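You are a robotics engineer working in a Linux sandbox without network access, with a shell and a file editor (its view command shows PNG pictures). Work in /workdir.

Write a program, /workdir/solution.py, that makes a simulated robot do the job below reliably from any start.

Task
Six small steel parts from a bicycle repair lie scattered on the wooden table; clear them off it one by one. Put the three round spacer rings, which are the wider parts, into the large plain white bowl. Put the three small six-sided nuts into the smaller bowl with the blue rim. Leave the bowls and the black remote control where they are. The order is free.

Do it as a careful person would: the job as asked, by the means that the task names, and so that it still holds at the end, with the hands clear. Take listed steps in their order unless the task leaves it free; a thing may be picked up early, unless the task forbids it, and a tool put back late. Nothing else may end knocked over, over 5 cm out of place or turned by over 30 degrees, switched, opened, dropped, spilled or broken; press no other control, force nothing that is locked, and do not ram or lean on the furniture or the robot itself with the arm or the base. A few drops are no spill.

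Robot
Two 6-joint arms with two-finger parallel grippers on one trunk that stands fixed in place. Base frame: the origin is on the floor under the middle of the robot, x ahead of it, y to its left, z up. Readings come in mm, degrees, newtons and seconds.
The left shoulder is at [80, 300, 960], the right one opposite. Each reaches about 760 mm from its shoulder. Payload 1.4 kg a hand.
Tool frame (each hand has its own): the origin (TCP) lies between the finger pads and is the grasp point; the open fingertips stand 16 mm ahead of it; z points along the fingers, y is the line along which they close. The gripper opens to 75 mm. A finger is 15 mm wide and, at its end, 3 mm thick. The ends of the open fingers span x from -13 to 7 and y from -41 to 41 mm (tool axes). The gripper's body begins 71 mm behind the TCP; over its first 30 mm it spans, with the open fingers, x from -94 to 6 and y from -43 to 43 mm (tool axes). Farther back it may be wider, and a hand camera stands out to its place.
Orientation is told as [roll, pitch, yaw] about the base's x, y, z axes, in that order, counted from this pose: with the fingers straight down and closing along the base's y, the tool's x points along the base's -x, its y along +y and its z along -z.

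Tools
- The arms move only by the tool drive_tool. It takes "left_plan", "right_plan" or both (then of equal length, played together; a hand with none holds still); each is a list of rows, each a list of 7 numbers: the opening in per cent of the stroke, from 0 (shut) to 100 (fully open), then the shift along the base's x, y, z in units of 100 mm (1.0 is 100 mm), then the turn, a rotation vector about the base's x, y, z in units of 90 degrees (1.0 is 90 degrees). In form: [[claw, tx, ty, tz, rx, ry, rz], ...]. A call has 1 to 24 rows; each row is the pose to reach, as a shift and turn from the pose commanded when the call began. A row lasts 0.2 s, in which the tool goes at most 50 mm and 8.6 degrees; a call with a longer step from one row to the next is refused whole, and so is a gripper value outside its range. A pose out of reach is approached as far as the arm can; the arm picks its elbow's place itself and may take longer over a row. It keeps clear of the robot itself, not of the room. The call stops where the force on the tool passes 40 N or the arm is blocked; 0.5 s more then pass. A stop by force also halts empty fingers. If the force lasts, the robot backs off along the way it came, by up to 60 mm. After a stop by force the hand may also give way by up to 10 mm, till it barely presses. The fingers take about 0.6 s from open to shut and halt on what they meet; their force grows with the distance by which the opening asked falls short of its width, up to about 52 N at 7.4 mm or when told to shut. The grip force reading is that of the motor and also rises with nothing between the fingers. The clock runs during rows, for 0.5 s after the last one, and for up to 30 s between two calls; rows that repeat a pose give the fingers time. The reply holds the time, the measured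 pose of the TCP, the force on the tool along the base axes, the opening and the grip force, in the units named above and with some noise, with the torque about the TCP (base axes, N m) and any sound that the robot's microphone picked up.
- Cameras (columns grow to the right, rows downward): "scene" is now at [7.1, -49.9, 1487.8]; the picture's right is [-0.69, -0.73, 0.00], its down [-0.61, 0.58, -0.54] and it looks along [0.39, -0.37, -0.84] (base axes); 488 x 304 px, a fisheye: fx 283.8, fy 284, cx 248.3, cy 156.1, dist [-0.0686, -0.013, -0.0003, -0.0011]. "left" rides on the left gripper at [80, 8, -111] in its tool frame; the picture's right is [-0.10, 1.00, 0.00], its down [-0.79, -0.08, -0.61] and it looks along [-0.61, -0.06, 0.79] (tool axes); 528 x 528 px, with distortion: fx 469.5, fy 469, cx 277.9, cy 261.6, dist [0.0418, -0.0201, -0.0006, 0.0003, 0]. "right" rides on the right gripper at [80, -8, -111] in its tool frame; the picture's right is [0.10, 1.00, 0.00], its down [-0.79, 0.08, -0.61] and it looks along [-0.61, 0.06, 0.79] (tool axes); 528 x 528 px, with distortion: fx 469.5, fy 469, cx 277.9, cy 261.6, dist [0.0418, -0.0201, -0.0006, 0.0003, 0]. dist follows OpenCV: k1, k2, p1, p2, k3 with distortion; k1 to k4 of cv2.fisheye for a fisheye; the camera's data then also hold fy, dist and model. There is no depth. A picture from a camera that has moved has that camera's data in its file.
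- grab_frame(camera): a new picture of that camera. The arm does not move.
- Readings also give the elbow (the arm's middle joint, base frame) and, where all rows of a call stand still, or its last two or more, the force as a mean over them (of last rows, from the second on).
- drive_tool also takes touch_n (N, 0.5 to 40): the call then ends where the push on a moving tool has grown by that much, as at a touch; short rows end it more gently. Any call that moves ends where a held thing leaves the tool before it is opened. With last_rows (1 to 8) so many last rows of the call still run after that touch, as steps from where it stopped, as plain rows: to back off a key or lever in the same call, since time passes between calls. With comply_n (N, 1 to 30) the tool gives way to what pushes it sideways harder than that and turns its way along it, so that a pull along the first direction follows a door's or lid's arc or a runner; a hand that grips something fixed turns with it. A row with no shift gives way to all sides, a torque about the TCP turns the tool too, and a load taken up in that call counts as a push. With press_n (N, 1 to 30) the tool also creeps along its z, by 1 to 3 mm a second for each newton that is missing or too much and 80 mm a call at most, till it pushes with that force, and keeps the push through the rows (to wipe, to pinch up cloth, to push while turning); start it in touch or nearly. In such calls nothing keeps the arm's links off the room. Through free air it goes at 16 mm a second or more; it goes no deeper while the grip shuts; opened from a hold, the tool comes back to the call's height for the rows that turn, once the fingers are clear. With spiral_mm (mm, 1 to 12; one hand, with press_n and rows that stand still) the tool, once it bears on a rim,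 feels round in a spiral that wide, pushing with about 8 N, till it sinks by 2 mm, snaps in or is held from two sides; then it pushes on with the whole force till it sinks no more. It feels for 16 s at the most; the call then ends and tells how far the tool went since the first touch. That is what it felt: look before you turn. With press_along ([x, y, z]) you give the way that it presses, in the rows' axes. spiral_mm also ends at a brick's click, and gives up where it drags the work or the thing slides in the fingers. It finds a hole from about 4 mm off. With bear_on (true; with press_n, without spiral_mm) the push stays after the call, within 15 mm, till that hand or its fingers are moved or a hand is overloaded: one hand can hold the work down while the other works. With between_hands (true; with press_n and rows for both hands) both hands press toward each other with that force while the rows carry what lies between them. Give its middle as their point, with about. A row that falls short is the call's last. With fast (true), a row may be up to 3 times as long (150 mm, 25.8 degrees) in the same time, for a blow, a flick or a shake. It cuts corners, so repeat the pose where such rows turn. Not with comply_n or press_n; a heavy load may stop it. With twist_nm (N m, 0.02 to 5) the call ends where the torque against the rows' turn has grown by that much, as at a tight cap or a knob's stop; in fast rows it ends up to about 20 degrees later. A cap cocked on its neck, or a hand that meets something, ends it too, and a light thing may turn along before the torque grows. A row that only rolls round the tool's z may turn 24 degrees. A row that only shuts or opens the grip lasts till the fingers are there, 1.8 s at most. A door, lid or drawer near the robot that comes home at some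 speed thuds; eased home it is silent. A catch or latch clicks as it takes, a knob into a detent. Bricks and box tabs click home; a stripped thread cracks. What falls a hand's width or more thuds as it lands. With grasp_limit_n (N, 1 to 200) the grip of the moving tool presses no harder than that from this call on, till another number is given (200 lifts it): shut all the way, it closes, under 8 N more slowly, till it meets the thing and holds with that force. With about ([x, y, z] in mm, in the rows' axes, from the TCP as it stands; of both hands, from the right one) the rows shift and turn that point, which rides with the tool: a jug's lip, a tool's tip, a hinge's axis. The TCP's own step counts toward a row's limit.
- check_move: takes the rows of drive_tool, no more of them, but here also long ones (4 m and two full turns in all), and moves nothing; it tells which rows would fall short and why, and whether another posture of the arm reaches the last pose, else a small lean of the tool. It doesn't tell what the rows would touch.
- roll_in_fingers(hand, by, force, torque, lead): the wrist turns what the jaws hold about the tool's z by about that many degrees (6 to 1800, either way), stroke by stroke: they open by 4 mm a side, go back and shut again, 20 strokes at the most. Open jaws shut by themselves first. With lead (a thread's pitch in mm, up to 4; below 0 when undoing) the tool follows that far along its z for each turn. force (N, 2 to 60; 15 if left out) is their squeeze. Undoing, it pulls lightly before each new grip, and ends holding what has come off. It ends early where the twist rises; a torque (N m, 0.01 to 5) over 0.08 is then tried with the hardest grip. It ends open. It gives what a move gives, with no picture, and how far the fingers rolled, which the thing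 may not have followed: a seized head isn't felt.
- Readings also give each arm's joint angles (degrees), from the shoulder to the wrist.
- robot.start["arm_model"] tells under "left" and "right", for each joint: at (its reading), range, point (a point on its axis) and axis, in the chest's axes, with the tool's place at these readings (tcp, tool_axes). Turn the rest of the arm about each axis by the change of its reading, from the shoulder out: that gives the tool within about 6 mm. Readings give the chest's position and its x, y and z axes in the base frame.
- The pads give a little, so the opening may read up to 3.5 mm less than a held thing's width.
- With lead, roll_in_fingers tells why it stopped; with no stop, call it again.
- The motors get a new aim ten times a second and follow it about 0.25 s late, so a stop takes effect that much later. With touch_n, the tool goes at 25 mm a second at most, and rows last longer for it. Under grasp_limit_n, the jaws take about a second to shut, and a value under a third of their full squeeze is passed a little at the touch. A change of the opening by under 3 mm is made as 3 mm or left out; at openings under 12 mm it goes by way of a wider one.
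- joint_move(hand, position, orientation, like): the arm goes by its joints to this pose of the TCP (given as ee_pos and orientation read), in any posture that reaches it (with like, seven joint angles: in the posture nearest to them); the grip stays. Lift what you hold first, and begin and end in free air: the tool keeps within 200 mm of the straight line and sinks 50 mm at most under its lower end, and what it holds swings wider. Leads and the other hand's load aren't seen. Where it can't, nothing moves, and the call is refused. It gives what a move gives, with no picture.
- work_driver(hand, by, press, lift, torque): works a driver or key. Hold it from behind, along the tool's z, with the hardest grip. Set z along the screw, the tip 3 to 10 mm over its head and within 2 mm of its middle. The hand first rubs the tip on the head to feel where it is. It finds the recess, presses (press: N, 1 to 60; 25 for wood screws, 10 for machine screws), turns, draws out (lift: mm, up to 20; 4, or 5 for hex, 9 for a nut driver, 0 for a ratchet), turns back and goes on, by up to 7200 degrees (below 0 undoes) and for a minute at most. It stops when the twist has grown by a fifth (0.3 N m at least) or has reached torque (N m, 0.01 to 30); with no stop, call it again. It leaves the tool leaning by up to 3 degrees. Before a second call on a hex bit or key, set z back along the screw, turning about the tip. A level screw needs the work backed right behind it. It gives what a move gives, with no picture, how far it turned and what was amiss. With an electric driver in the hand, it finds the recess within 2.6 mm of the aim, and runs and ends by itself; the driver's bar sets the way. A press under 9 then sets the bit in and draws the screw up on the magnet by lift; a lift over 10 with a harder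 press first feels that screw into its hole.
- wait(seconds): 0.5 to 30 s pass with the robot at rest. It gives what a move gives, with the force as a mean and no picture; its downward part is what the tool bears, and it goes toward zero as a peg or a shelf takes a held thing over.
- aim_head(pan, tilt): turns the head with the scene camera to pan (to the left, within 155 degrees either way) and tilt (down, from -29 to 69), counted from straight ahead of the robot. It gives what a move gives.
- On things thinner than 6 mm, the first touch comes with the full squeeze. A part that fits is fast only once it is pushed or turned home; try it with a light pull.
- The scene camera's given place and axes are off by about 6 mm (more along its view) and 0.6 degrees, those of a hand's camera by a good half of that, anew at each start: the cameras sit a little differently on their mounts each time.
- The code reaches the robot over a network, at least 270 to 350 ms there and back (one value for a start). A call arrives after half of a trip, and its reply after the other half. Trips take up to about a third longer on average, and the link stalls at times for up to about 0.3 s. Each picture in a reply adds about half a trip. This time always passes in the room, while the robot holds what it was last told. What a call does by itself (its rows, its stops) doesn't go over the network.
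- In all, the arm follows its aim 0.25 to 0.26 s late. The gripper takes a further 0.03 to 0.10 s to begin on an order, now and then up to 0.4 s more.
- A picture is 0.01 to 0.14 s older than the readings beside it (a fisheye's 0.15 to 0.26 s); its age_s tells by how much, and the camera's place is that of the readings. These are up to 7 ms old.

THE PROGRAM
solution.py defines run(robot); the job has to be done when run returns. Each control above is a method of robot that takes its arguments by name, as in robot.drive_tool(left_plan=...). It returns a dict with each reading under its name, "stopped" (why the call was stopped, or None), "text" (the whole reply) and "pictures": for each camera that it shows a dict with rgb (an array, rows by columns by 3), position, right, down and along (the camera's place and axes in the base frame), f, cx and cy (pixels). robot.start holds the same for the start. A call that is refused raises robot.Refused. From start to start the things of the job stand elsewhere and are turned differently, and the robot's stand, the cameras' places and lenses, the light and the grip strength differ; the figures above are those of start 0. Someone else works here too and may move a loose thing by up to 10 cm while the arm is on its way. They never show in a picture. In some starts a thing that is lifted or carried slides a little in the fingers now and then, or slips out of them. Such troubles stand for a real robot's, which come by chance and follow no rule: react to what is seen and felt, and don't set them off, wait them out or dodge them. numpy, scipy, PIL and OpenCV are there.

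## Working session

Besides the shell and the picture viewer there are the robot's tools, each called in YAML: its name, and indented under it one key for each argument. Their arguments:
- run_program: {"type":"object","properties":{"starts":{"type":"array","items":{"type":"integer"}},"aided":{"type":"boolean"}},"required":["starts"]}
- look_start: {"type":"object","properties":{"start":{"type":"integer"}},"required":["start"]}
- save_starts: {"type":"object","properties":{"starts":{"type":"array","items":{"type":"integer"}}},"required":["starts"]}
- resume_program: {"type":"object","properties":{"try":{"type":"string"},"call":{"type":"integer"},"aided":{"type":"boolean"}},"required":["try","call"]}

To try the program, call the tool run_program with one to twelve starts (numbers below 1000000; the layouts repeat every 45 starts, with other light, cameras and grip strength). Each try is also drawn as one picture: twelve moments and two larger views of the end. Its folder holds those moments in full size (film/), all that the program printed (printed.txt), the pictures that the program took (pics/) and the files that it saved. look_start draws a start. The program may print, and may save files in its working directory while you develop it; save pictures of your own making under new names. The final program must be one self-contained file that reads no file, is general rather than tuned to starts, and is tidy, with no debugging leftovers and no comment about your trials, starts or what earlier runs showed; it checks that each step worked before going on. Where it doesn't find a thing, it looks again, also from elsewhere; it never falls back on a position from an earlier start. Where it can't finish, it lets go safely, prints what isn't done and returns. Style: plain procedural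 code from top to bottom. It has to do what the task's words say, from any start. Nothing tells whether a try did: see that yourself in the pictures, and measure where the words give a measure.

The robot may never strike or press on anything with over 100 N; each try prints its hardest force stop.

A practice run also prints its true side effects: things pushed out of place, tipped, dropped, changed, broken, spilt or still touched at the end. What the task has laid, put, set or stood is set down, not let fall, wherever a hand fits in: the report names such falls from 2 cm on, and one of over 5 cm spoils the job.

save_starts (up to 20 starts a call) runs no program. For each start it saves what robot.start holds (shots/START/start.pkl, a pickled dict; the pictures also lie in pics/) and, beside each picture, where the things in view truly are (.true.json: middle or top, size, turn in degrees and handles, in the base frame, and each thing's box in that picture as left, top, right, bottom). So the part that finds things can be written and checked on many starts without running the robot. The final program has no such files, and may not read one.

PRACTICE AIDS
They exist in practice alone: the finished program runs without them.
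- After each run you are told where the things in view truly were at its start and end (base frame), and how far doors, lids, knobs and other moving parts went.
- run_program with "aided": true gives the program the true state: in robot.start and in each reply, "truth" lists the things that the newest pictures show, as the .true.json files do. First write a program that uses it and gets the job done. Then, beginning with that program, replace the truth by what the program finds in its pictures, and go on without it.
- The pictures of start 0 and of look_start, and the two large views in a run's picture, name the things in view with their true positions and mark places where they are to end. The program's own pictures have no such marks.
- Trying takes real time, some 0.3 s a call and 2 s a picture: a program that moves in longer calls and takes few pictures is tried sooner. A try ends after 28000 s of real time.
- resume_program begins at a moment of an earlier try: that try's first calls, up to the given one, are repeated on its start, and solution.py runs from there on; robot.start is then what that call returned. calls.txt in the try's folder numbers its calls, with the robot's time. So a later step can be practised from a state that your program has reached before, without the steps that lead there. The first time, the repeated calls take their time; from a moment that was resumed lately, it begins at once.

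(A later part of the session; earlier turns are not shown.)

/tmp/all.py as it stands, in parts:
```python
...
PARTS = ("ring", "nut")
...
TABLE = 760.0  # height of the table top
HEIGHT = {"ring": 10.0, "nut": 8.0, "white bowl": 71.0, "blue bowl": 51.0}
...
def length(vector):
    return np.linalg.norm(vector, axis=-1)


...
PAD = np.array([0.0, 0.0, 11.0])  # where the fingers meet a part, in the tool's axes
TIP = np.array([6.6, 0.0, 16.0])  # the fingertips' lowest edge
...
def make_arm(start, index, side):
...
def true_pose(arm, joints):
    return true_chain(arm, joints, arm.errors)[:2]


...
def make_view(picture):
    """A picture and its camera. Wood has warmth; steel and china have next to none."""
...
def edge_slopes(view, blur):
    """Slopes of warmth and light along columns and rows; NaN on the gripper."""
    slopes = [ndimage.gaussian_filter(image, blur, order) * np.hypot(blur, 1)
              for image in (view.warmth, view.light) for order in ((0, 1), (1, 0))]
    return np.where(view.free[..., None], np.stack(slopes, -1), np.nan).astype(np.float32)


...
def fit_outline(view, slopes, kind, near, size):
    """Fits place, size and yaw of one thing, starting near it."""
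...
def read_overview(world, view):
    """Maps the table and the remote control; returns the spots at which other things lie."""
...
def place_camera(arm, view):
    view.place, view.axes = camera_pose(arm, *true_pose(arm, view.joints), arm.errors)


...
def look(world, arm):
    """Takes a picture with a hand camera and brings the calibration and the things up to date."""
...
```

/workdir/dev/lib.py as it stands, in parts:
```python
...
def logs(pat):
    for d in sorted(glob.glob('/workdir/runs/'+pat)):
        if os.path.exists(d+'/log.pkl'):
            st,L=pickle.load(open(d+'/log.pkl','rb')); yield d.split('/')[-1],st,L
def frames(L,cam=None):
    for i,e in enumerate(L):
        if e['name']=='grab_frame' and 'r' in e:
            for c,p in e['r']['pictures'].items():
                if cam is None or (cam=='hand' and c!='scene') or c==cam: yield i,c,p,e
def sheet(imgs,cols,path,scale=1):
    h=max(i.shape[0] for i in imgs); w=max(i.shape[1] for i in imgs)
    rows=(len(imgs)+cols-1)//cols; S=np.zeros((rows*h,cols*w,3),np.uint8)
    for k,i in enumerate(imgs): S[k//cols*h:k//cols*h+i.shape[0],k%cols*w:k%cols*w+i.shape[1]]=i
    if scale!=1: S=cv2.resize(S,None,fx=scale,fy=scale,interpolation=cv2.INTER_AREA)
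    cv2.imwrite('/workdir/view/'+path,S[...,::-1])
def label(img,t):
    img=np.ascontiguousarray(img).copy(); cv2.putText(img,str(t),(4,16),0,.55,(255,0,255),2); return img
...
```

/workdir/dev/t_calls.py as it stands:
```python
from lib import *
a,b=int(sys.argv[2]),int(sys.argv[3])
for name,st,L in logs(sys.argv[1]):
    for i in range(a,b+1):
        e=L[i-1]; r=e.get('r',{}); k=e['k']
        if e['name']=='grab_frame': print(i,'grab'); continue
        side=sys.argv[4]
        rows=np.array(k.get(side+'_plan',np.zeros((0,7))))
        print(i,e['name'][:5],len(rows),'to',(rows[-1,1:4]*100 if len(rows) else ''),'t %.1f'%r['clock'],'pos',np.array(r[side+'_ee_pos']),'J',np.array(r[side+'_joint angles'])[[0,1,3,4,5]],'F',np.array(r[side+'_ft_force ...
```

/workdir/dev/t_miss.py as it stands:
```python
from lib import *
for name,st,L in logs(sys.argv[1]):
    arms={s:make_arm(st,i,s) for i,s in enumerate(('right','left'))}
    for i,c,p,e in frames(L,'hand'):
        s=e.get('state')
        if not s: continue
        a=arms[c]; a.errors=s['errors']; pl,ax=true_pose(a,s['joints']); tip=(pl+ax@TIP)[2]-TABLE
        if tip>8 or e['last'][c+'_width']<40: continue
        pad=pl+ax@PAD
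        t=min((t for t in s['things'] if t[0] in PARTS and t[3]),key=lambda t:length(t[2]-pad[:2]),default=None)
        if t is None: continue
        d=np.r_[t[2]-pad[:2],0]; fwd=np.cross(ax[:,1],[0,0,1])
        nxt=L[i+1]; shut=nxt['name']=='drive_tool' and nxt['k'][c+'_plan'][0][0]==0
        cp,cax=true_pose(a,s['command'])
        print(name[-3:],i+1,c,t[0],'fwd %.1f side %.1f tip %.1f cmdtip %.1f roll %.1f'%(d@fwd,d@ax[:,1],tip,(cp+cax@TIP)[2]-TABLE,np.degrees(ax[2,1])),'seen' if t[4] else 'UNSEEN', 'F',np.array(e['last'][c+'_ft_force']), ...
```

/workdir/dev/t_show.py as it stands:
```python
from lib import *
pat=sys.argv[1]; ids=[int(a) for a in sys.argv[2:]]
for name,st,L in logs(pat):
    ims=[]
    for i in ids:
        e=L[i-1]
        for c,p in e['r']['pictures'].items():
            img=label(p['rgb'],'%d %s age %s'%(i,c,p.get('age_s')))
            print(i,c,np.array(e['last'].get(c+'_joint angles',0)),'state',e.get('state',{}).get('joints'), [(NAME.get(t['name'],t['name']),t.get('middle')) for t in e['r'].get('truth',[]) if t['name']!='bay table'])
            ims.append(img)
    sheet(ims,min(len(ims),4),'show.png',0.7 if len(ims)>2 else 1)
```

```bash
cd /workdir/dev; python3 - <<'EOF'
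from lib import *
rows=[]
for d in glob.glob('/workdir/shots/*'):
    st=pickle.load(open(d+'/start.pkl','rb')); n=int(d.split('/')[-1])
    P=st['pictures']; f=lambda c:(P[c]['rgb'].min(2)>248).mean()
    rows.append((f('scene'),n,n%45,P['scene']['rgb'].mean(),np.percentile(P['scene']['rgb'].mean(2),[50,75,90]),st['head pan, tilt'],f('left'),P['left']['rgb'].mean(),f('right'),P['right']['rgb'].mean()))
rows.sort(key=lambda r:-r[0])
for r in rows[:22]: print('sat %.3f start %d layout %d mean %.0f %s head %s | left %.3f %.0f right %.3f %.0f'%r)
print(len(rows), 'hand max', sorted((round(max(r[6],r[8]),3),r[1]) for r in rows)[-8:], 'hand means',np.percentile([r[7] for r in rows]+[r[9] for r in rows],[0,5,50,95,100]))
ims=[label(pickle.load(open('/workdir/shots/%d/start.pkl'%r[1],'rb'))['pictures']['scene']['rgb'],r[1]) for r in rows[:12]]
sheet(ims,4,'show.png',0.75)
EOF
```

```text
sat 0.080 start 39 layout 39 mean 133 [ 92.3 237.  251.3] head [-30.0, 63.9] | left 0.000 120 right 0.000 132
sat 0.064 start 1029 layout 39 mean 128 [ 90.3 226.7 249.3] head [-24.3, 67.3] | left 0.005 132 right 0.002 141
sat 0.059 start 10 layout 10 mean 145 [161.3 205.7 233. ] head [1.8, 37.2] | left 0.003 103 right 0.000 95
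sat 0.059 start 37 layout 37 mean 157 [179.7 226.  242.7] head [-0.5, 43.8] | left 0.014 172 right 0.000 141
sat 0.055 start 1030 layout 40 mean 156 [181.7 225.  242.3] head [-7.6, 41.5] | left 0.000 149 right 0.000 148
sat 0.045 start 1870 layout 25 mean 125 [ 95.7 208.7 242. ] head [-28.7, 47.6] | left 0.000 79 right 0.000 80
sat 0.042 start 1780 layout 25 mean 145 [152.7 220.  240.3] head [-2.9, 42.5] | left 0.058 111 right 0.001 95
sat 0.038 start 1038 layout 3 mean 149 [161.3 209.7 230.3] head [15.5, 36.9] | left 0.000 91 right 0.000 70
sat 0.038 start 1011 layout 21 mean 133 [ 97.3 230.3 246.3] head [0.6, 68.8] | left 0.000 133 right 0.000 133
sat 0.037 start 1420 layout 25 mean 120 [ 94.7 178.3 238.7] head [12.3, 54.7] | left 0.000 61 right 0.001 87
sat 0.034 start 1012 layout 22 mean 120 [ 88.7 201.7 237.3] head [5.8, 60.3] | left 0.005 127 right 0.000 117
sat 0.033 start 30 layout 30 mean 145 [165.3 220.7 235.3] head [-28.3, 41.4] | left 0.000 110 right 0.006 122
sat 0.031 start 1735 layout 25 mean 106 [ 70.7 165.3 233.7] head [-21.6, 58.5] | left 0.099 110 right 0.000 71
sat 0.031 start 1021 layout 31 mean 145 [167.  209.  228.3] head [-18.1, 31.9] | left 0.000 112 right 0.000 95
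sat 0.031 start 3 layout 3 mean 155 [182. 218. 232.] head [-0.2, 36.0] | left 0.000 98 right 0.001 99
sat 0.030 start 47 layout 2 mean 130 [102.3 220.  241.7] head [14.6, 68.8] | left 0.003 117 right 0.000 125
sat 0.030 start 1022 layout 32 mean 133 [140.  197.7 228. ] head [8.1, 43.0] | left 0.000 88 right 0.023 109
sat 0.030 start 27 layout 27 mean 146 [164.7 223.  238. ] head [-14.9, 45.1] | left 0.000 149 right 0.007 156
sat 0.028 start 1330 layout 25 mean 121 [100.  194.7 232. ] head [-31.6, 43.4] | left 0.000 86 right 0.081 98
sat 0.027 start 1023 layout 33 mean 126 [116.7 202.  231.3] head [-13.6, 47.5] | left 0.003 99 right 0.000 86
sat 0.027 start 25 layout 25 mean 136 [149.7 202.3 223.7] head [-8.2, 37.0] | left 0.000 95 right 0.000 82
sat 0.026 start 1465 layout 25 mean 107 [ 71.7 180.7 228.7] head [-29.8, 54.6] | left 0.000 96 right 0.000 89
110 hand max [(np.float64(0.026), 17), (np.float64(0.058), 1780), (np.float64(0.06), 1195), (np.float64(0.08), 1032), (np.float64(0.081), 1330), (np.float64(0.099), 1735), (np.float64(0.108), 1825), (np.float64(0.115), 1105)] hand means [ 54.9  78.9  98.9 147.5 172.5]
```

View /workdir/view/show.png

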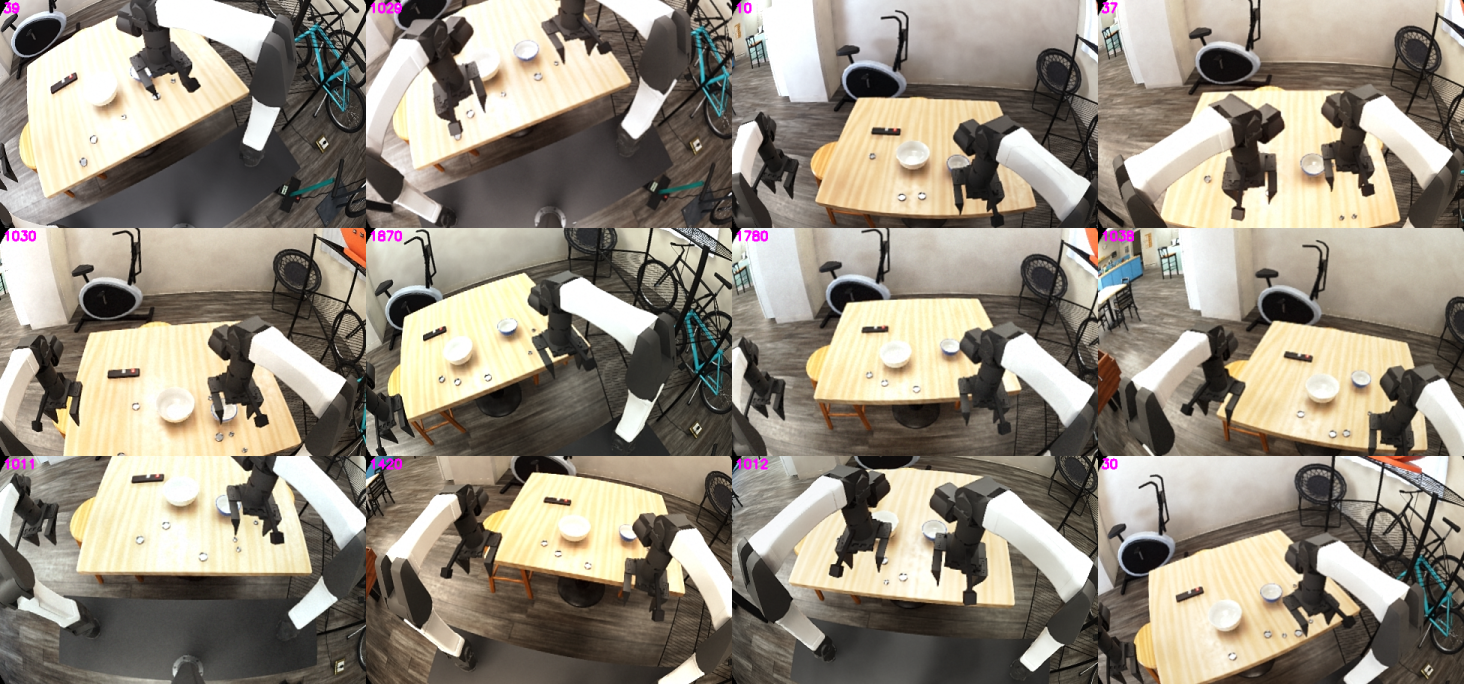

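```bash
cd /workdir/dev; python3 t_miss.py 016_start195; python3 t_calls.py 016_start195 124 137 right | cut -c1-160; echo; python3 t_calls.py 016_start183 128 141 left | cut -c1-160; echo; python3 t_calls.py 016_start199 88 101 right | cut -c1-160; python3 t_show.py 016_start195 119 122 128 133 > /dev/null; grep -n "look" ../runs/016_start195/notes.txt | awk '$2>108 && $2<140'
```

```text
195 51 right nut fwd -0.6 side 0.6 tip -0.8 cmdtip -7.6 roll 0.0 seen F [ 0.8 -0.8  3.3] SHUT 20.9
195 74 right nut fwd 0.8 side 0.8 tip -0.6 cmdtip -10.5 roll 0.1 seen F [-2.  -0.4  2.2] SHUT 20.9
195 97 right nut fwd -0.7 side -0.4 tip -0.4 cmdtip -10.4 roll -0.2 seen F [-7.6  1.   1.3] SHUT 20.9
195 124 right ring fwd -2.7 side 0.0 tip 3.6 cmdtip -15.1 roll 0.2 seen F [-6.1 -4.9  4. ] 
195 129 right ring fwd -2.9 side 0.4 tip 3.4 cmdtip -17.2 roll 0.1 seen F [3.2 2.7 7.1] 
195 134 right ring fwd -2.6 side 0.1 tip 3.8 cmdtip -13.9 roll 0.0 seen F [-5.5 -5.4  4.8] SHUT 0.0
195 176 right ring fwd -0.1 side 0.4 tip 0.2 cmdtip -11.8 roll 0.0 seen F [4.4 1.  3.7] SHUT 32.8
195 202 left ring fwd -1.2 side 0.0 tip -0.5 cmdtip -9.0 roll -0.0 seen F [-6.4  2.4  1.2] SHUT 28.7
195 250 right ring fwd -2.2 side -0.1 tip 2.7 cmdtip -17.0 roll 0.3 seen F [3.6 2.8 6.4] 
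195 255 right ring fwd -2.0 side -0.1 tip 2.4 cmdtip -19.1 roll 0.3 seen F [2.9 2.9 7.3] SHUT 29.3
124 grab
125 drive 4 to [ 0.3 -0.2  0.9] t 238.3 pos [470.3  60.8 785. ] J [41.8 60.2 59.3 37.2 91.2] F [-6.  -5.2  3.6] w 58.6 
126 drive 4 to [ 0.  -0.1  0.6] t 239.9 pos [470.2  60.9 785. ] J [41.8 60.6 58.4 38.  91.2] F [-4.2 -4.7  3.8] w 58.6 
127 drive 4 to [-0.8 -1.5 -3.6] t 241.5 pos [470.5  61.1 784.9] J [41.8 60.7 58.2 38.2 91.3] F [3.  3.2 6.7] w 58.6 
128 wait 0 to  t 243.1 pos [470.4  61.  784.9] J [41.8 60.7 58.2 38.1 91.3] F [3.2 2.7 7.1] w 58.6 
129 grab
130 drive 4 to [-1.4 -1.6 -4. ] t 245.9 pos [470.7  60.6 784.6] J [41.7 60.4 59.  37.4 91.3] F [2.8 2.2 7.3] w 58.6 
131 drive 4 to [-0.6 -0.9 -0.9] t 247.5 pos [470.6  60.5 784.7] J [41.8 60.  59.8 36.7 91.3] F [2.9 3.4 7.1] w 58.6 
132 drive 4 to [4.2 3.4 8.4] t 249.1 pos [470.2  60.9 785.1] J [41.8 60.5 58.6 37.8 91.3] F [-7.1 -6.2  4.3] w 58.6 
133 wait 0 to  t 250.7 pos [470.2  60.9 785. ] J [41.8 60.5 58.6 37.8 91.3] F [-5.5 -5.4  4.8] w 58.6 
134 grab
135 drive 1 to [0. 0. 0.] t 255.6 pos [470.4  64.2 784.7] J [42.  60.8 58.2 37.6 91.2] F [-5.7 -4.6  4.9] w 0.0 
136 drive 1 to [0. 0. 0.] t 256.9 pos [477.7  56.9 785.5] J [41.4 60.7 58.1 37.7 92.4] F [1.8 0.6 4.9] w 41.9 
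137 drive 6 to [-0.6 -0.5 96.9] t 258.9 pos [466.3  50.6 853. ] J [41.6 57.5 48.1 54.2 92.4] F [-2.9 -4.3 -2.4] w 42.0 

128 wait 0 to  t 258.0 pos [611.3  65.5 930.1] J [22.7 48.6 54.5 34.7 88.6] F [ 4.2 -2.  -0.4] w 28.8 
129 grab
130 drive 10 to [ 81.6 -39.5 -46.6] t 263.4 pos [692.6  26.2 898.9] J [20.6 65.5 39.7 17.6 75.6] F [-11.4   4.1  -0.2] w 28.8 
131 drive 17 to [  8.2  -2.9 -86.2] t 267.6 pos [701.2  23.  809.8] J [20.6 79.3 30.3 16.1 75.5] F [-0.6  0.7  0.7] w 28.8 
132 drive 4 to [ 1.4  1.1 -2.1] t 269.3 pos [704.5  22.7 812.9] J [20.5 79.8 29.1 16.  75.1] F [-9.7  2.5  1.2] w 28.8 
133 drive 4 to [ -5.1   3.1 -12.8] t 271.0 pos [703.4  23.7 804.5] J [20.4 80.7 29.  15.8 75. ] F [10.  -3.5  1.1] w 28.8 
134 drive 4 to [ 2.7 -0.4 15.5] t 272.8 pos [700.6  26.6 805.1] J [20.3 80.6 28.1 18.1 75.4] F [11.2 -4.8 -1.5] w 28.8 
135 drive 1 to [0. 0. 0.] t 274.0 pos [701.1  27.2 807.7] J [20.3 79.7 29.5 17.3 75.4] F [-11.7   4.1   0.1] w 41.7 
136 drive 9 to [-2.3 -2.6 85. ] t 276.6 pos [683.   31.5 827.3] J [20.5 77.3 26.6 28.  75.3] F [12.6 -4.1 -1.3] w 41.7 stopped in row 9 
137 drive 8 to [16.4 -6.2 65.8] t 278.9 pos [690.3  28.9 857.1] J [20.5 74.8 26.8 26.9 75.5] F [11.3 -3.5  0.3] w 41.7 stopped in row 8 
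138 drive 5 to [ 9.1 -3.6 36. ] t 280.5 pos [690.9  28.4 845.2] J [20.5 76.7 25.3 27.  75.2] F [ 5.4 -2.9 -2.4] w 41.7 stopped in row 4 
139 drive 5 to [ 8.5 -3.1 47.9] t 282.0 pos [687.1  31.1 840.2] J [20.4 76.1 27.  27.2 75.4] F [-9.   3.6 -1.2] w 41.7 stopped in row 4 
140 drive 5 to [-5.9  2.1 33.1] t 283.9 pos [685.3  31.1 877.4] J [20.5 67.7 37.3 22.1 75.6] F [12.6 -4.6 -0.2] w 41.7 
141 drive 4 to [-4.5  1.6 50.1] t 288.0 pos [682.1  31.8 925.3] J [20.5 62.5 38.  24.1 75.8] F [14.6 -5.   0.4] w 74.8 

88 drive 1 to [0. 0. 0.] t 161.0 pos [ 550.2 -245.1  779.4] J [ 5.  56.9 65.7 44.2 89.3] F [4.4 1.2 2.3] w 20.8 
89 drive 14 to [ 99.8 132.2 159.8] t 165.9 pos [ 642.5 -119.2  919.4] J [16.4 47.1 62.1 23.8 87.6] F [-2.4 -0.6 -1.7] w 20.8 
90 wait 0 to  t 167.6 pos [ 642.6 -119.   919.7] J [16.4 47.1 62.1 23.8 87.5] F [-2.5 -0.5 -1.3] w 20.8 
91 grab
92 drive 11 to [106.5  35.4 -58.5] t 173.0 pos [751.6 -80.7 878.3] J [16.9 71.2 40.7  0.2 87.8] F [-6.2 -3.1  0.7] w 20.8 
93 drive 12 to [  6.6   2.  -48.5] t 176.3 pos [758.2 -78.3 828.6] J [16.9 81.8 29.   3.6 87.8] F [-13.6  -3.7   1.8] w 20.8 
94 drive 4 to [-0.3  0.4 -7.5] t 178.0 pos [760.3 -76.9 823.8] J [17.  83.3 27.3  3.  87.8] F [-9.5 -3.3  2.5] w 20.8 
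95 drive 1 to [0. 0. 0.] t 179.3 pos [758.5 -77.6 810.3] J [16.9 84.8 26.7  3.  87.5] F [ 7.4  2.5 -2.9] w 29.8 stopped in row 1 
96 drive 8 to [-0.4 -0.1 60.8] t 181.8 pos [749.9 -81.  842. ] J [16.8 79.6 27.8 10.2 87.5] F [ 0.1 -0.7 -1.4] w 29.8 stopped in row 8 
97 drive 4 to [ 8.2  3.3 29.1] t 183.6 pos [751.8 -80.1 845.8] J [16.9 79.8 26.8 10.3 87.5] F [ 9.1  2.9 -2.1] w 29.8 stopped in row 4 
98 drive 4 to [ 6.3  2.4 25.3] t 185.3 pos [747.  -81.8 835.9] J [16.9 80.3 26.7 12.  87.5] F [-1.5 -0.4 -3.5] w 29.8 stopped in row 4 
99 drive 4 to [11.1  4.1 35.2] t 186.8 pos [752.5 -80.7 848.1] J [16.9 79.9 26.3 10.6 87.6] F [ 5.6  1.4 -3.3] w 29.8 stopped in row 4 
100 drive 4 to [-6.3 -1.9 26. ] t 188.4 pos [747.8 -82.1 877.8] J [16.9 71.4 38.5  4.6 87.7] F [16.7  6.2 -0.6] w 29.8 
101 drive 4 to [-3.9 -1.2 50.3] t 193.5 pos [746.2 -82.6 932.6] J [16.9 66.5 37.4  8.4 87.7] F [12.8  2.4  1.5] w 75.0 
36: 112 look right seen ['r4', 'r6']
37: 115 look right seen ['r4']
38: 118 look right seen ['r4']
39: 124 look right seen ['r4']
40: 129 look right seen ['r4']
41: 134 look right seen ['r4']Traceback (most recent call last):
  File "/workdir/dev/t_show.py", line 11, in <module>
    sheet(ims,min(len(ims),4),'show.png',0.7 if len(ims)>2 else 1)
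    ~~~~~^^^^^^^^^^^^^^^^^^^^^^^^^^^^^^^^^^^^^^^^^^^^^^^^^^^^^^^^^
  File "/workdir/dev/lib.py", line 16, in sheet
    h=max(i.shape[0] for i in imgs); w=max(i.shape[1] for i in imgs)
ValueError: max() iterable argument is empty
```

```bash
cd /workdir/dev; python3 t_show.py 016_start195 115 118 124 134 247 250 255 202 2>&1 | cut -c1-90;  awk '$1>238 && $1<258' ../runs/016_start195/notes.txt | cut -c1-150; grep -E "^ *(134|135|136) " ../runs/016_start195/calls.txt | cut -c1-300; python3 - <<'EOF'
from lib import *
for name,st,L in logs('016_start195'):
    print(L[134]['r']['text'][:900])
EOF
```

```text
115 right [41.8 56.5  0.  52.3 48.  91.5 -0.9] state [41.7 56.7 52.1 48.1 91.5 -1. ] []
118 right [41.9 58.8  0.  57.4 40.5 91.5 -0.8] state [41.8 58.9 57.2 40.7 91.5 -0.9] []
124 right [41.8 60.2  0.  59.3 37.1 91.2 -1.1] state [41.7 60.3 59.1 37.3 91.1 -1.2] []
134 right [41.8 60.5  0.  58.6 37.8 91.3 -1. ] state [41.8 60.6 58.4 38.  91.3 -1.1] []
250 right [41.8 62.4  0.  54.3 50.3 91.1 -1. ] state [41.7 62.5 54.  50.5 91.1 -1.1] []
255 right [41.7 62.1  0.  54.8 50.  91.1 -1. ] state [41.7 62.3 54.5 50.2 91.1 -1.2] []
202 left [26.1 67.7  0.  45.  43.7 90.6  1.3] state [26.1 67.8 44.7 43.8 90.7  1.3] []
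 241 look right seen ['r9']
 244 look right seen ['r9']
 250 look right seen ['r9']
 255 look right seen ['r9']
 256 pick right ring 9 [430.5  28.6] OK present True width 29.3 elbow 54.7 cost 1.0 open 58.0 head 42 tilt 10
134 251.1 s grab_frame
135 255.6 s drive_tool
136 256.9 s drive_tool
clock: 255.6
left_ee_pos: [217.2, 384.2, 1022.2]
left_orientation: [0.2, 0.2, 27.9]
left_ft_force: [-0.7, -0.8, -0.3]
left_mean force: [0.51, 0.25, 0.13]
left_ft_torque: [0.01, 0.05, 0.0]
left_width: 75.0
left_grip_force: 0.0
left_joint angles: [-28.0, -9.9, 0.0, 104.0, 86.1, 90.2, -0.1]
left_elbow: [37.1, 287.8, 1219.9]
right_ee_pos: [470.4, 64.2, 784.7]
right_orientation: [-1.5, -23.4, 42.9]
right_ft_force: [-5.7, -4.6, 4.9]
right_mean force: [-3.0, -2.39, 3.93]
right_ft_torque: [0.07, 0.07, 0.01]
right_width: 0.0
right_grip_force: 0.3
right_joint angles: [42.0, 60.8, 0.0, 58.2, 37.6, 91.2, -0.8]
right_elbow: [245.9, -132.0, 1089.1]
right joints allow a turn about the tool's z of: [120.0, -120.0]
chest position: [0.1, -0.0, 960.1]
chest axes: [[1.0, 0.0, 0.0001], [0.0, 1.0, 0.0], [-0.0001, 0.0, 1.0]]
head pan, tilt: [0.1, 55.0]
```

View /workdir/view/show.png

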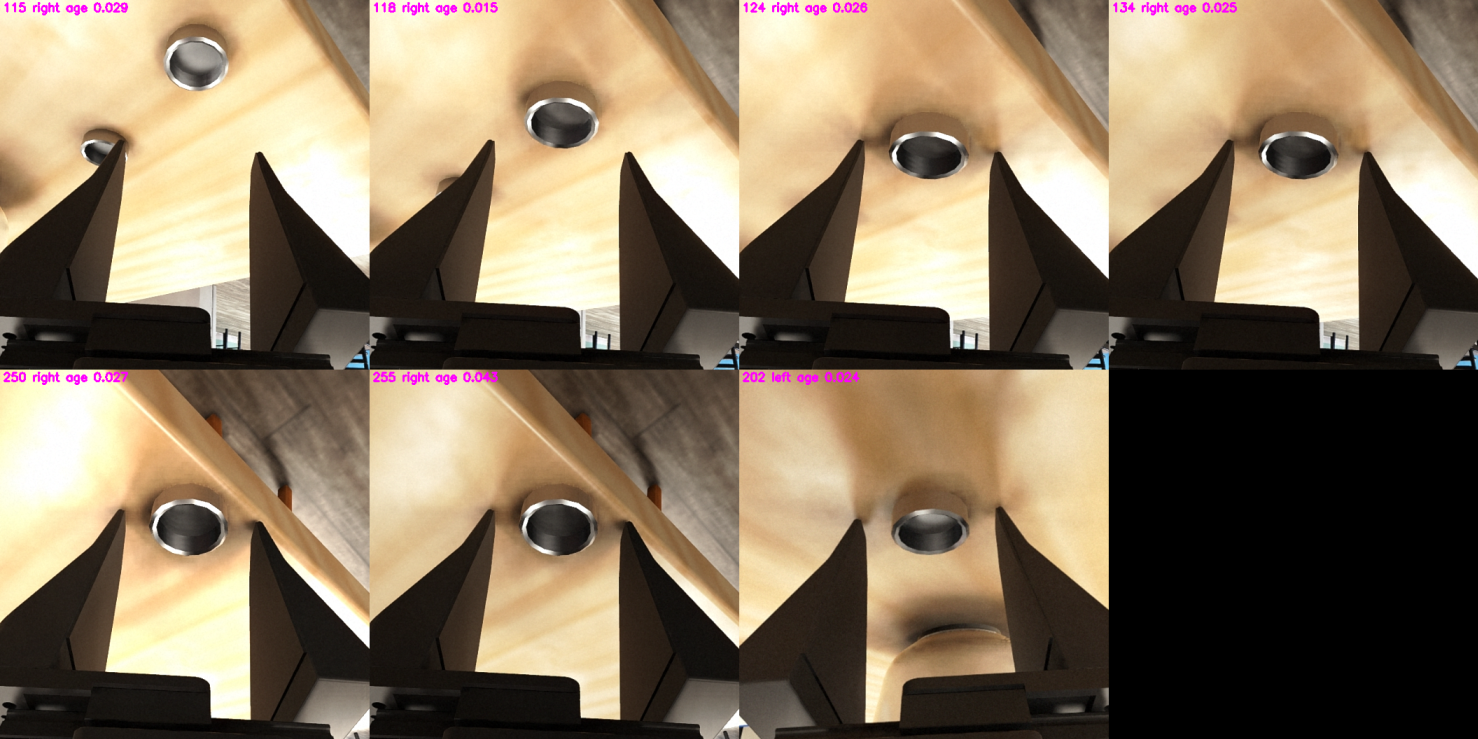

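```bash
cd /workdir/dev; export OMP_NUM_THREADS=1 OPENBLAS_NUM_THREADS=1; cat > t_tip.py <<'EOF'
from lib import *
rows=[]
for name,st,L in logs(sys.argv[1]):
    arms={s:make_arm(st,i,s) for i,s in enumerate(('right','left'))}
    for i,c,p,e in frames(L,'hand'):
        s=e.get('state')
        if not s: continue
        a=arms[c]; a.errors=s['errors']; pl,ax=true_pose(a,s['joints']); tip=(pl+ax@TIP)[2]-TABLE
        if tip>8 or e['last'][c+'_width']<40: continue
        nxt=L[i+1]; shut=nxt['name']=='drive_tool' and nxt['k'][c+'_plan'][0][0]==0
        if not shut: continue
        pad=pl+ax@PAD
        t=min((t for t in s['things'] if t[0] in PARTS and t[3]),key=lambda t:length(t[2]-pad[:2]))
        v=make_view(p); v.joints=s['joints']; place_camera(a,v)
        f=fit_outline(v,edge_slopes(v,1.0),t[0],t[2],1.0)
        fwd=np.cross(ax[:,1],[0,0,1])[:2]
        cp,cax=true_pose(a,s['command'])
        rows.append((int(name.split('start')[1]),i+1,a.index,t[0]=='ring',s['joints'][0],s['joints'][2],np.degrees(np.arccos(-ax[2,2])),tip,(cp+cax@TIP)[2]-TABLE,f.size,f.score,(t[2]-pad[:2])@fwd,(f.place-pad[:2])@fwd,v.place[2]-TABLE-HEIGHT[t[0]],nxt['r'][c+'_width']))
R=np.array(rows,float); np.save('/tmp/tips.npy',R)
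np.set_printoptions(precision=2,threshold=100000)
print('start call arm ring j1 elbow tilt tip cmd size score fwd fwd_view camh width')
o=np.argsort(R[:,4])
for r in R[o][::3]: print(' '.join('%7.2f'%x if k in(9,10) else '%6.1f'%x for k,x in enumerate(r)))
EOF
python3 t_tip.py "01[456]*"
```

```text
start call arm ring j1 elbow tilt tip cmd size score fwd fwd_view camh width
 165.0   75.0    0.0    0.0  -16.1   98.5    9.8    0.3   -9.6    0.99    0.96   -0.3   -0.2  108.9   21.0
 135.0   51.0    0.0    0.0  -13.2   83.6   10.4   -0.5   -8.1    1.05    0.30   -1.1   -0.4   99.9   20.7
 144.0   98.0    0.0    0.0   -7.7   81.3   10.2   -0.6   -7.8    1.02    0.53   -0.1    0.3   98.3   20.9
 155.0   51.0    0.0    0.0   -6.7   96.3   10.2   -0.6   -6.4    0.98    1.14   -0.9   -0.7  106.7   21.0
 198.0  184.0    1.0    1.0   -5.7   57.4   20.1   -0.9   -8.9    0.98    1.23   -0.3   -0.4   85.6   28.8
 165.0  187.0    0.0    1.0   -5.7  115.3   10.3   -0.0   -4.7    0.98    1.15   -1.1   -0.5  105.3   28.8
 137.0  126.0    1.0    1.0   -5.3  128.2   10.3   -1.0   -5.6    0.97    1.17   -0.4   -0.1  105.5   32.7
 195.0   74.0    0.0    0.0   -4.4   56.3   19.9   -0.6  -10.5    0.99    1.15    0.8    0.6   85.2   20.9
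 146.0   53.0    0.0    0.0   -2.6   98.8   10.2   -0.5   -8.4    0.98    0.97   -1.5   -1.6  102.0   20.9
 135.0   99.0    0.0    0.0   -1.5   49.3   14.7   -0.7  -10.0    0.98    0.99    0.0   -0.2   92.4   20.7
 199.0  114.0    0.0    0.0    0.9   60.1   20.4   -0.2   -9.8    0.99    1.10   -0.9   -0.6   86.5   20.8
 183.0   50.0    0.0    0.0    1.2   84.1   10.3   -0.0   -8.1    0.98    0.86   -2.0   -2.8  109.8   21.0
 158.0   94.0    0.0    0.0    2.1   79.4   10.1   -2.2   -8.2    0.96    1.08    0.7    0.8   99.7   20.9
 199.0  196.0    1.0    1.0    2.9   58.8   15.2   -0.6   -9.8    0.98    1.14    0.1   -0.2   93.7   32.8
 168.0  149.0    1.0    1.0    3.8   94.3   10.2    0.1   -8.3    0.97    1.10   -0.5   -0.4  100.5   29.1
 176.0   96.0    0.0    0.0    4.1  106.3   10.1   -0.9   -6.8    0.99    1.14   -0.2    0.2  100.3   21.1
 169.0   80.0    0.0    0.0    4.5   75.3   10.2   -1.0   -8.5    0.99    1.01    0.9    0.5  102.7   20.9
 136.0   98.0    0.0    0.0    6.3   45.4   30.4    0.1  -13.9    0.99    0.04   -1.8   -9.0   66.2   18.3
 169.0  305.0    1.0    1.0    7.6   58.8   25.0   -1.4  -10.7    0.97    1.23   -0.1   -0.6   73.0   31.5
 144.0  134.0    0.0    0.0    8.0   57.9   35.3   -0.3  -10.6    1.02    0.83   -0.6   -0.7   48.9   20.9
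 135.0   76.0    0.0    0.0    8.4   70.5    9.8   -0.7   -8.9    0.97    0.82    0.8    0.7  100.4   20.7
 178.0  105.0    0.0    0.0    8.8  103.3   10.2   -0.8   -6.9    0.97    0.89    1.3    2.0  109.1   20.7
 183.0   76.0    0.0    0.0   10.2   48.2   25.2    0.1  -10.2    1.00    1.11   -0.5   -0.1   80.7   21.0
 139.0  123.0    1.0    1.0   11.1  105.0   15.4   -0.6   -6.3    0.97    1.21   -1.5   -1.4   95.6   30.0
 165.0  280.0    0.0    1.0   11.6   92.5   10.0    0.2   -7.1    0.97    1.10   -1.0   -1.4  106.0   29.3
 151.0   54.0    0.0    0.0   12.5  100.0   10.0   -1.6   -6.9    0.99    1.11    0.6    0.8  100.3   20.8
 162.0   95.0    0.0    0.0   13.4  130.3   10.2    0.2   -8.7    0.99    0.96   -0.9   -1.1  101.2   20.7
 137.0   77.0    0.0    0.0   15.0   62.6   10.2   -1.5   -9.1    0.98    1.10   -0.1    0.2  106.7   20.9
 170.0  104.0    0.0    0.0   16.1   49.0   25.1   -1.3  -11.4    0.98    1.07   -0.7   -0.2   75.3   20.8
 159.0   60.0    0.0    0.0   16.4  112.3    9.8   -0.3   -6.5    1.00    1.01   -0.5   -0.5  105.5   20.8
 195.0  176.0    0.0    1.0   17.1   50.8   10.0    0.2  -11.8    0.97    1.13   -0.1   -0.1  102.7   32.8
 158.0   72.0    0.0    0.0   18.4   89.4   10.2   -1.4   -7.2    0.97    1.04    0.0    0.2  100.2   20.9
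 212.0   50.0    0.0    0.0   19.9   47.1   15.3    0.1   -1.4    1.01    1.11   -1.3   -1.0   95.9   20.5
 169.0  104.0    0.0    0.0   20.7   53.9   15.2   -0.1  -11.1    0.99    1.13    0.2    0.7   94.9   20.9
 139.0   74.0    0.0    0.0   21.4   53.4   25.0   -2.2   -9.5    0.99    1.12    0.4    0.1   69.9   21.0
 177.0  161.0    1.0    1.0   21.7  114.7   10.1   -0.3   -6.5    0.98    1.14   -0.4   -0.6  102.3   28.8
 139.0  169.0    1.0    1.0   22.3   85.7   10.3   -0.2   -8.1    0.98    1.21   -0.3   -0.3  105.1   29.5
 146.0  102.0    0.0    0.0   23.1   58.8   14.9    1.0  -13.0    1.00    1.01   -1.8   -1.7   95.1   20.9
 148.0  156.0    1.0    1.0   24.1   58.4   20.2   -0.0  -13.3    0.99    1.18   -0.9   -0.5   78.8   28.9
 168.0  256.0    1.0    1.0   25.4   77.0   10.1    1.1  -13.3    0.99    1.19   -0.1   -0.5  101.7   32.7
 158.0  141.0    1.0    1.0   26.2   81.4   10.0    0.5   -8.0    0.99    1.19    0.2    0.4  104.7   32.2
 162.0  162.0    1.0    1.0   26.5  138.5   10.2   -0.3   -4.7    0.97    1.13   -0.3   -0.2  101.5   28.9
 135.0  124.0    0.0    1.0   26.6   97.8   10.1    0.1   -6.9    0.99    1.09   -0.2    0.1   98.7   30.6
 198.0   53.0    1.0    0.0   28.8   56.4   10.2    0.2  -11.9    1.04    0.28   -0.7   -0.6  107.1   20.8
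 170.0  152.0    1.0    1.0   29.2   83.3    9.8    0.2   -9.2    0.98    1.11    0.2    0.0  104.4   32.9
 212.0  169.0    1.0    1.0   29.8   51.7   25.4    0.9   -0.2    1.00    1.16   -0.7    0.2   73.1   33.0
 151.0  154.0    1.0    1.0   30.2   64.0   10.2    0.1  -13.0    0.97    1.15   -0.9   -1.5  104.6   28.8
 163.0   61.0    0.0    0.0   31.4   91.9   10.5   -0.4   -6.5    1.01    1.13   -1.4   -1.3  101.5   20.9
 166.0  305.0    1.0    1.0   32.3   55.8   20.5    0.4  -16.1    0.99    1.19   -1.4   -1.7   83.1   32.8
 166.0  256.0    1.0    1.0   33.0   91.6   10.0    0.6  -11.1    0.99    1.21   -0.5   -0.7  102.6   32.8
 169.0  254.0    1.0    1.0   33.7   62.1   10.1    1.2  -14.2    0.99    1.12   -0.4   -0.6  104.8   28.8
 192.0  139.0    1.0    1.0   34.6   65.1    9.9    1.8   -4.1    0.99    1.13   -0.4    0.2  106.1   32.9
 165.0  255.0    0.0    1.0   35.0   77.7   10.1    1.1  -13.0    1.01    1.21   -0.3   -0.3  106.8   28.8
 166.0  176.0    1.0    1.0   36.0   82.0   10.2    0.6  -10.5    0.99    1.18   -1.0   -1.2  102.4   32.8
 163.0  197.0    1.0    1.0   36.4   84.7   10.1    0.4  -10.9    0.97    1.05   -1.1   -1.3  103.7   28.8
 151.0  129.0    1.0    1.0   37.9   51.0   10.2    0.8  -13.9    0.97    1.04   -0.7   -0.8  105.0   28.8
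 144.0  221.0    0.0    0.0   39.0   58.6   25.1    0.4  -15.3    1.02    1.05   -0.6   -0.2   71.9   20.9
 183.0  125.0    1.0    1.0   39.4   51.9   20.3    0.4  -10.6    0.99    1.13   -0.2   -0.9   86.5   28.8
 170.0   80.0    0.0    0.0   39.5   56.2   44.3    0.3   -9.4    0.99    0.76   -0.7    0.1   31.2   20.9
 195.0  134.0    0.0    1.0   41.8   58.4   20.4    3.8  -13.9    1.03    1.18   -2.6   -2.2   86.7    0.0
 183.0  156.0    1.0    1.0   42.9   50.0   30.6    0.5  -16.1    0.99    1.09   -1.4   -1.1   64.1   31.9
 192.0  190.0    1.0    1.0   46.2   47.4   30.4    1.3  -16.1    1.00    1.14   -1.5   -0.5   63.8   28.9
 144.0  170.0    1.0    1.0   49.0   51.4   15.3    2.7  -18.7    1.01    0.92   -0.9   -0.9   92.9   30.8
 162.0  291.0    1.0    1.0   52.6   49.1   10.5    2.1  -18.7    0.99    1.03   -3.1   -3.8  103.0   28.5
```

```bash
cd /workdir/dev; cat t_replay.py | head -40; python3 - <<'EOF'
from lib import *
for name,st,L in logs('016_start195'):
    for s in ('right','left'):
        np.set_printoptions(precision=4)
        print(s,{k:np.array(v) for k,v in st['arm_model'][s].items() if k in('axis','point','at')})
EOF
```

```text
from lib import *
import lib
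from t_find import alltruth
from multiprocessing import Pool
lib.is_table=lambda w,p: True
def replay(a):
    n,st,L=a; T=alltruth(st,L); out=[]; ims=[]
    arms=[make_arm(st,i,s) for i,s in enumerate(('right','left'))]
    w=Record(robot=Record(),arms=arms,things=[],sightings=[])
    FT=lib.find_things; F=[]
    def ft(view,*a):
        r=FT(view,*a); v=Record(**vars(view)); F.extend((v,f) for f in r); return r
    lib.find_things=ft; t0=time.time(); k=0; allf=[]
    for i,c,p,e in frames(L,'hand'):
        arm=arms[c=='left']; take_readings(arm,e['last']); w.robot.grab_frame=lambda camera:e['r']; F.clear()
        n0=len(w.things); view=look(w,arm); k+=1
        img=label(p['rgb'],n[4:]+c+str(i))
        for v,f in F: draw(img,v,f); allf.append(f)
        gone=[t for t in w.things if not t.present and not hasattr(t,'told')]
        for t in gone: t.told=1
        odd=[t for t in w.things[n0:] if min([length(t.place-x['centre'][:2]) for x in T if NAME[x['name']]==t.kind]+[99])>25]
        if gone or odd:
            ims.append(img); out.append(f'   {i} {c} gone {[(t.kind,t.place) for t in gone]} odd {[(t.kind,t.place) for t in odd]}')
    lib.find_things=FT
    E=[t.place-min((np.array(x['centre'][:2]) for x in T if NAME[x['name']]==t.kind),key=lambda c:length(c-t.place),default=np.array([0,0])) for t in w.things if t.present]
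    E=np.array([e for e in E if length(e)<25])
    res=np.array([equations(w,s,s.thing)@w.unknowns-s.value for s in w.sightings]); tip=np.array([s.thing is None for s in w.sightings])
    out.insert(0,f"{n} {(time.time()-t0)/k:.1f}s things {sum(t.present for t in w.things)}/{len(w.things)} bias {E.mean(0)} spread {E.std(0)} res {np.percentile(length(res[~tip]),[50,90,100])} tips {tip.sum()}/{2*k} {np.percentile(length(res[tip]),[50,100])}")
    return out,ims,allf
if __name__=='__main__':
    R=Pool(2).map(replay,[x for p in sys.argv[1:] for x in logs(p)],1)
    for o,_,_ in R: print('\n'.join(o))
    ims=[i for r in R for i in r[1]]; pickle.dump(ims,open('/tmp/ims.pkl','wb'))
    if ims: sheet(ims[:12],4,'a.png',.72)
    for kind in RADIUS:
        S=[f for r in R for f in r[2] if f.kind==kind]
        print(kind,len(S),np.percentile([f.score for f in S],[0,5,25,50]).round(2).tolist(),np.percentile([f.size for f in S],[5,25,50,75,95]).round(3).tolist())
right {'at': array([ 6.66, 11.19,  0.  , 82.27, 86.26, 89.63,  6.55]), 'point': array([[  60. , -300. ,  -40.9],
       [  79.9, -297.7,    0. ],
       [  79.9, -297.7,    0. ],
       [ 130.8, -291.7,  259. ],
       [ 377.3, -262.9,  304.1],
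       [ 416.9, -258.3,  230.3],
       [ 377.8, -262.7,  194.8]]), 'axis': array([[ 0.    ,  0.    ,  1.    ],
       [-0.1159,  0.9933,  0.    ],
       [ 0.    ,  0.    ,  0.    ],
       [-0.1159,  0.9933,  0.    ],
       [-0.1159,  0.9933,  0.    ],
       [-0.9932, -0.1159, -0.0048],
       [ 0.004 ,  0.007 , -1.    ]])}
left {'at': array([-19.76,   7.05,   0.  ,  88.04,  85.  ,  90.64, -19.71]), 'point': array([[ 60. , 300. , -40.9],
       [ 78.8, 306.7,   0. ],
       [ 78.8, 306.7,   0. ],
       [109.3, 317.7, 262. ],
       [344. , 402. , 300. ],
       [381.1, 415.3, 226. ],
       [343.7, 402.3, 190.8]]), 'axis': array([[ 0.    ,  0.    , -1.    ],
       [-0.3381,  0.9411,  0.    ],
       [ 0.    ,  0.    ,  0.    ],
       [-0.3381,  0.9411,  0.    ],
       [-0.3381,  0.9411,  0.    ],
       [ 0.9411,  0.3381, -0.0015],
       [ 0.0052, -0.01  ,  0.9999]])}
```

```bash
cd /workdir/dev; export OMP_NUM_THREADS=1 OPENBLAS_NUM_THREADS=1; cat > t_cache.py <<'EOF'
from lib import *
import lib
from multiprocessing import Pool
def replay(a):
    n,st,L=a
    arms=[make_arm(st,i,s) for i,s in enumerate(('right','left'))]
    w=Record(robot=Record(),arms=arms,things=[],sightings=[],delivered=[])
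    MS=lib.make_sighting; cur=[0]
    def ms(arm,view,*args):
        s=MS(arm,view,*args); s.args=args; s.joints=view.joints; s.call=cur[0]; return s
    lib.make_sighting=ms; shuts=[]
    for i,c,p,e in frames(L):
        if c=='scene': read_overview(w,make_view(p)); continue
        arm=arms[c=='left']; cur[0]=i+1
        w.robot.wait=lambda seconds:e['last']; w.robot.grab_frame=lambda camera:e['r']
        claw=[x['k'][c+'_plan'][-1][0] for x in L[:i] if x['name']=='drive_tool' and c+'_plan' in x['k']]
        arm.opening=0 if claw and claw[-1]==0 else 50
        view=look(w,arm)
        nxt=L[i+1] if i+1<len(L) else dict(name='')
        pl,ax=true_pose(arm,view.joints)
        if arm.opening and (pl+ax@TIP)[2]<TABLE+7:
            shut=nxt['name']=='drive_tool' and nxt['k'][c+'_plan'][0][0]==0
            shuts.append(dict(call=i+1,arm=arm.index,joints=view.joints,command=e['state']['command'],shut=shut))
    lib.make_sighting=MS
    S=[dict(arm=s.arm.index,thing=None if s.thing is None else s.thing.index,joints=s.joints,args=s.args,call=s.call,kind=s.thing.kind if s.thing else 'tip') for s in w.sightings]
    st2={k:v for k,v in st.items()}
    pickle.dump((st2,S,shuts),open('/workdir/dev/cache/%s.pkl'%n,'wb')); return n
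if __name__=='__main__':
    os.makedirs('cache',exist_ok=True)
    for n in Pool(2).imap(replay,(x for p in sys.argv[1:] for x in logs(p)),1): print(n,flush=True)
EOF
time python3 t_cache.py 015_start162 016_start195 014_start144 016_start192 015_start169 014_start159 016_start183 015_start165 014_start135 014_start151 016_start170 014_start140
```

```text
015_start162
016_start195
014_start144
016_start192
015_start169
014_start159
016_start183
015_start165
014_start135
014_start151
016_start170
014_start140
real	4m19.634s
user	8m13.513s
sys	0m13.692s
```

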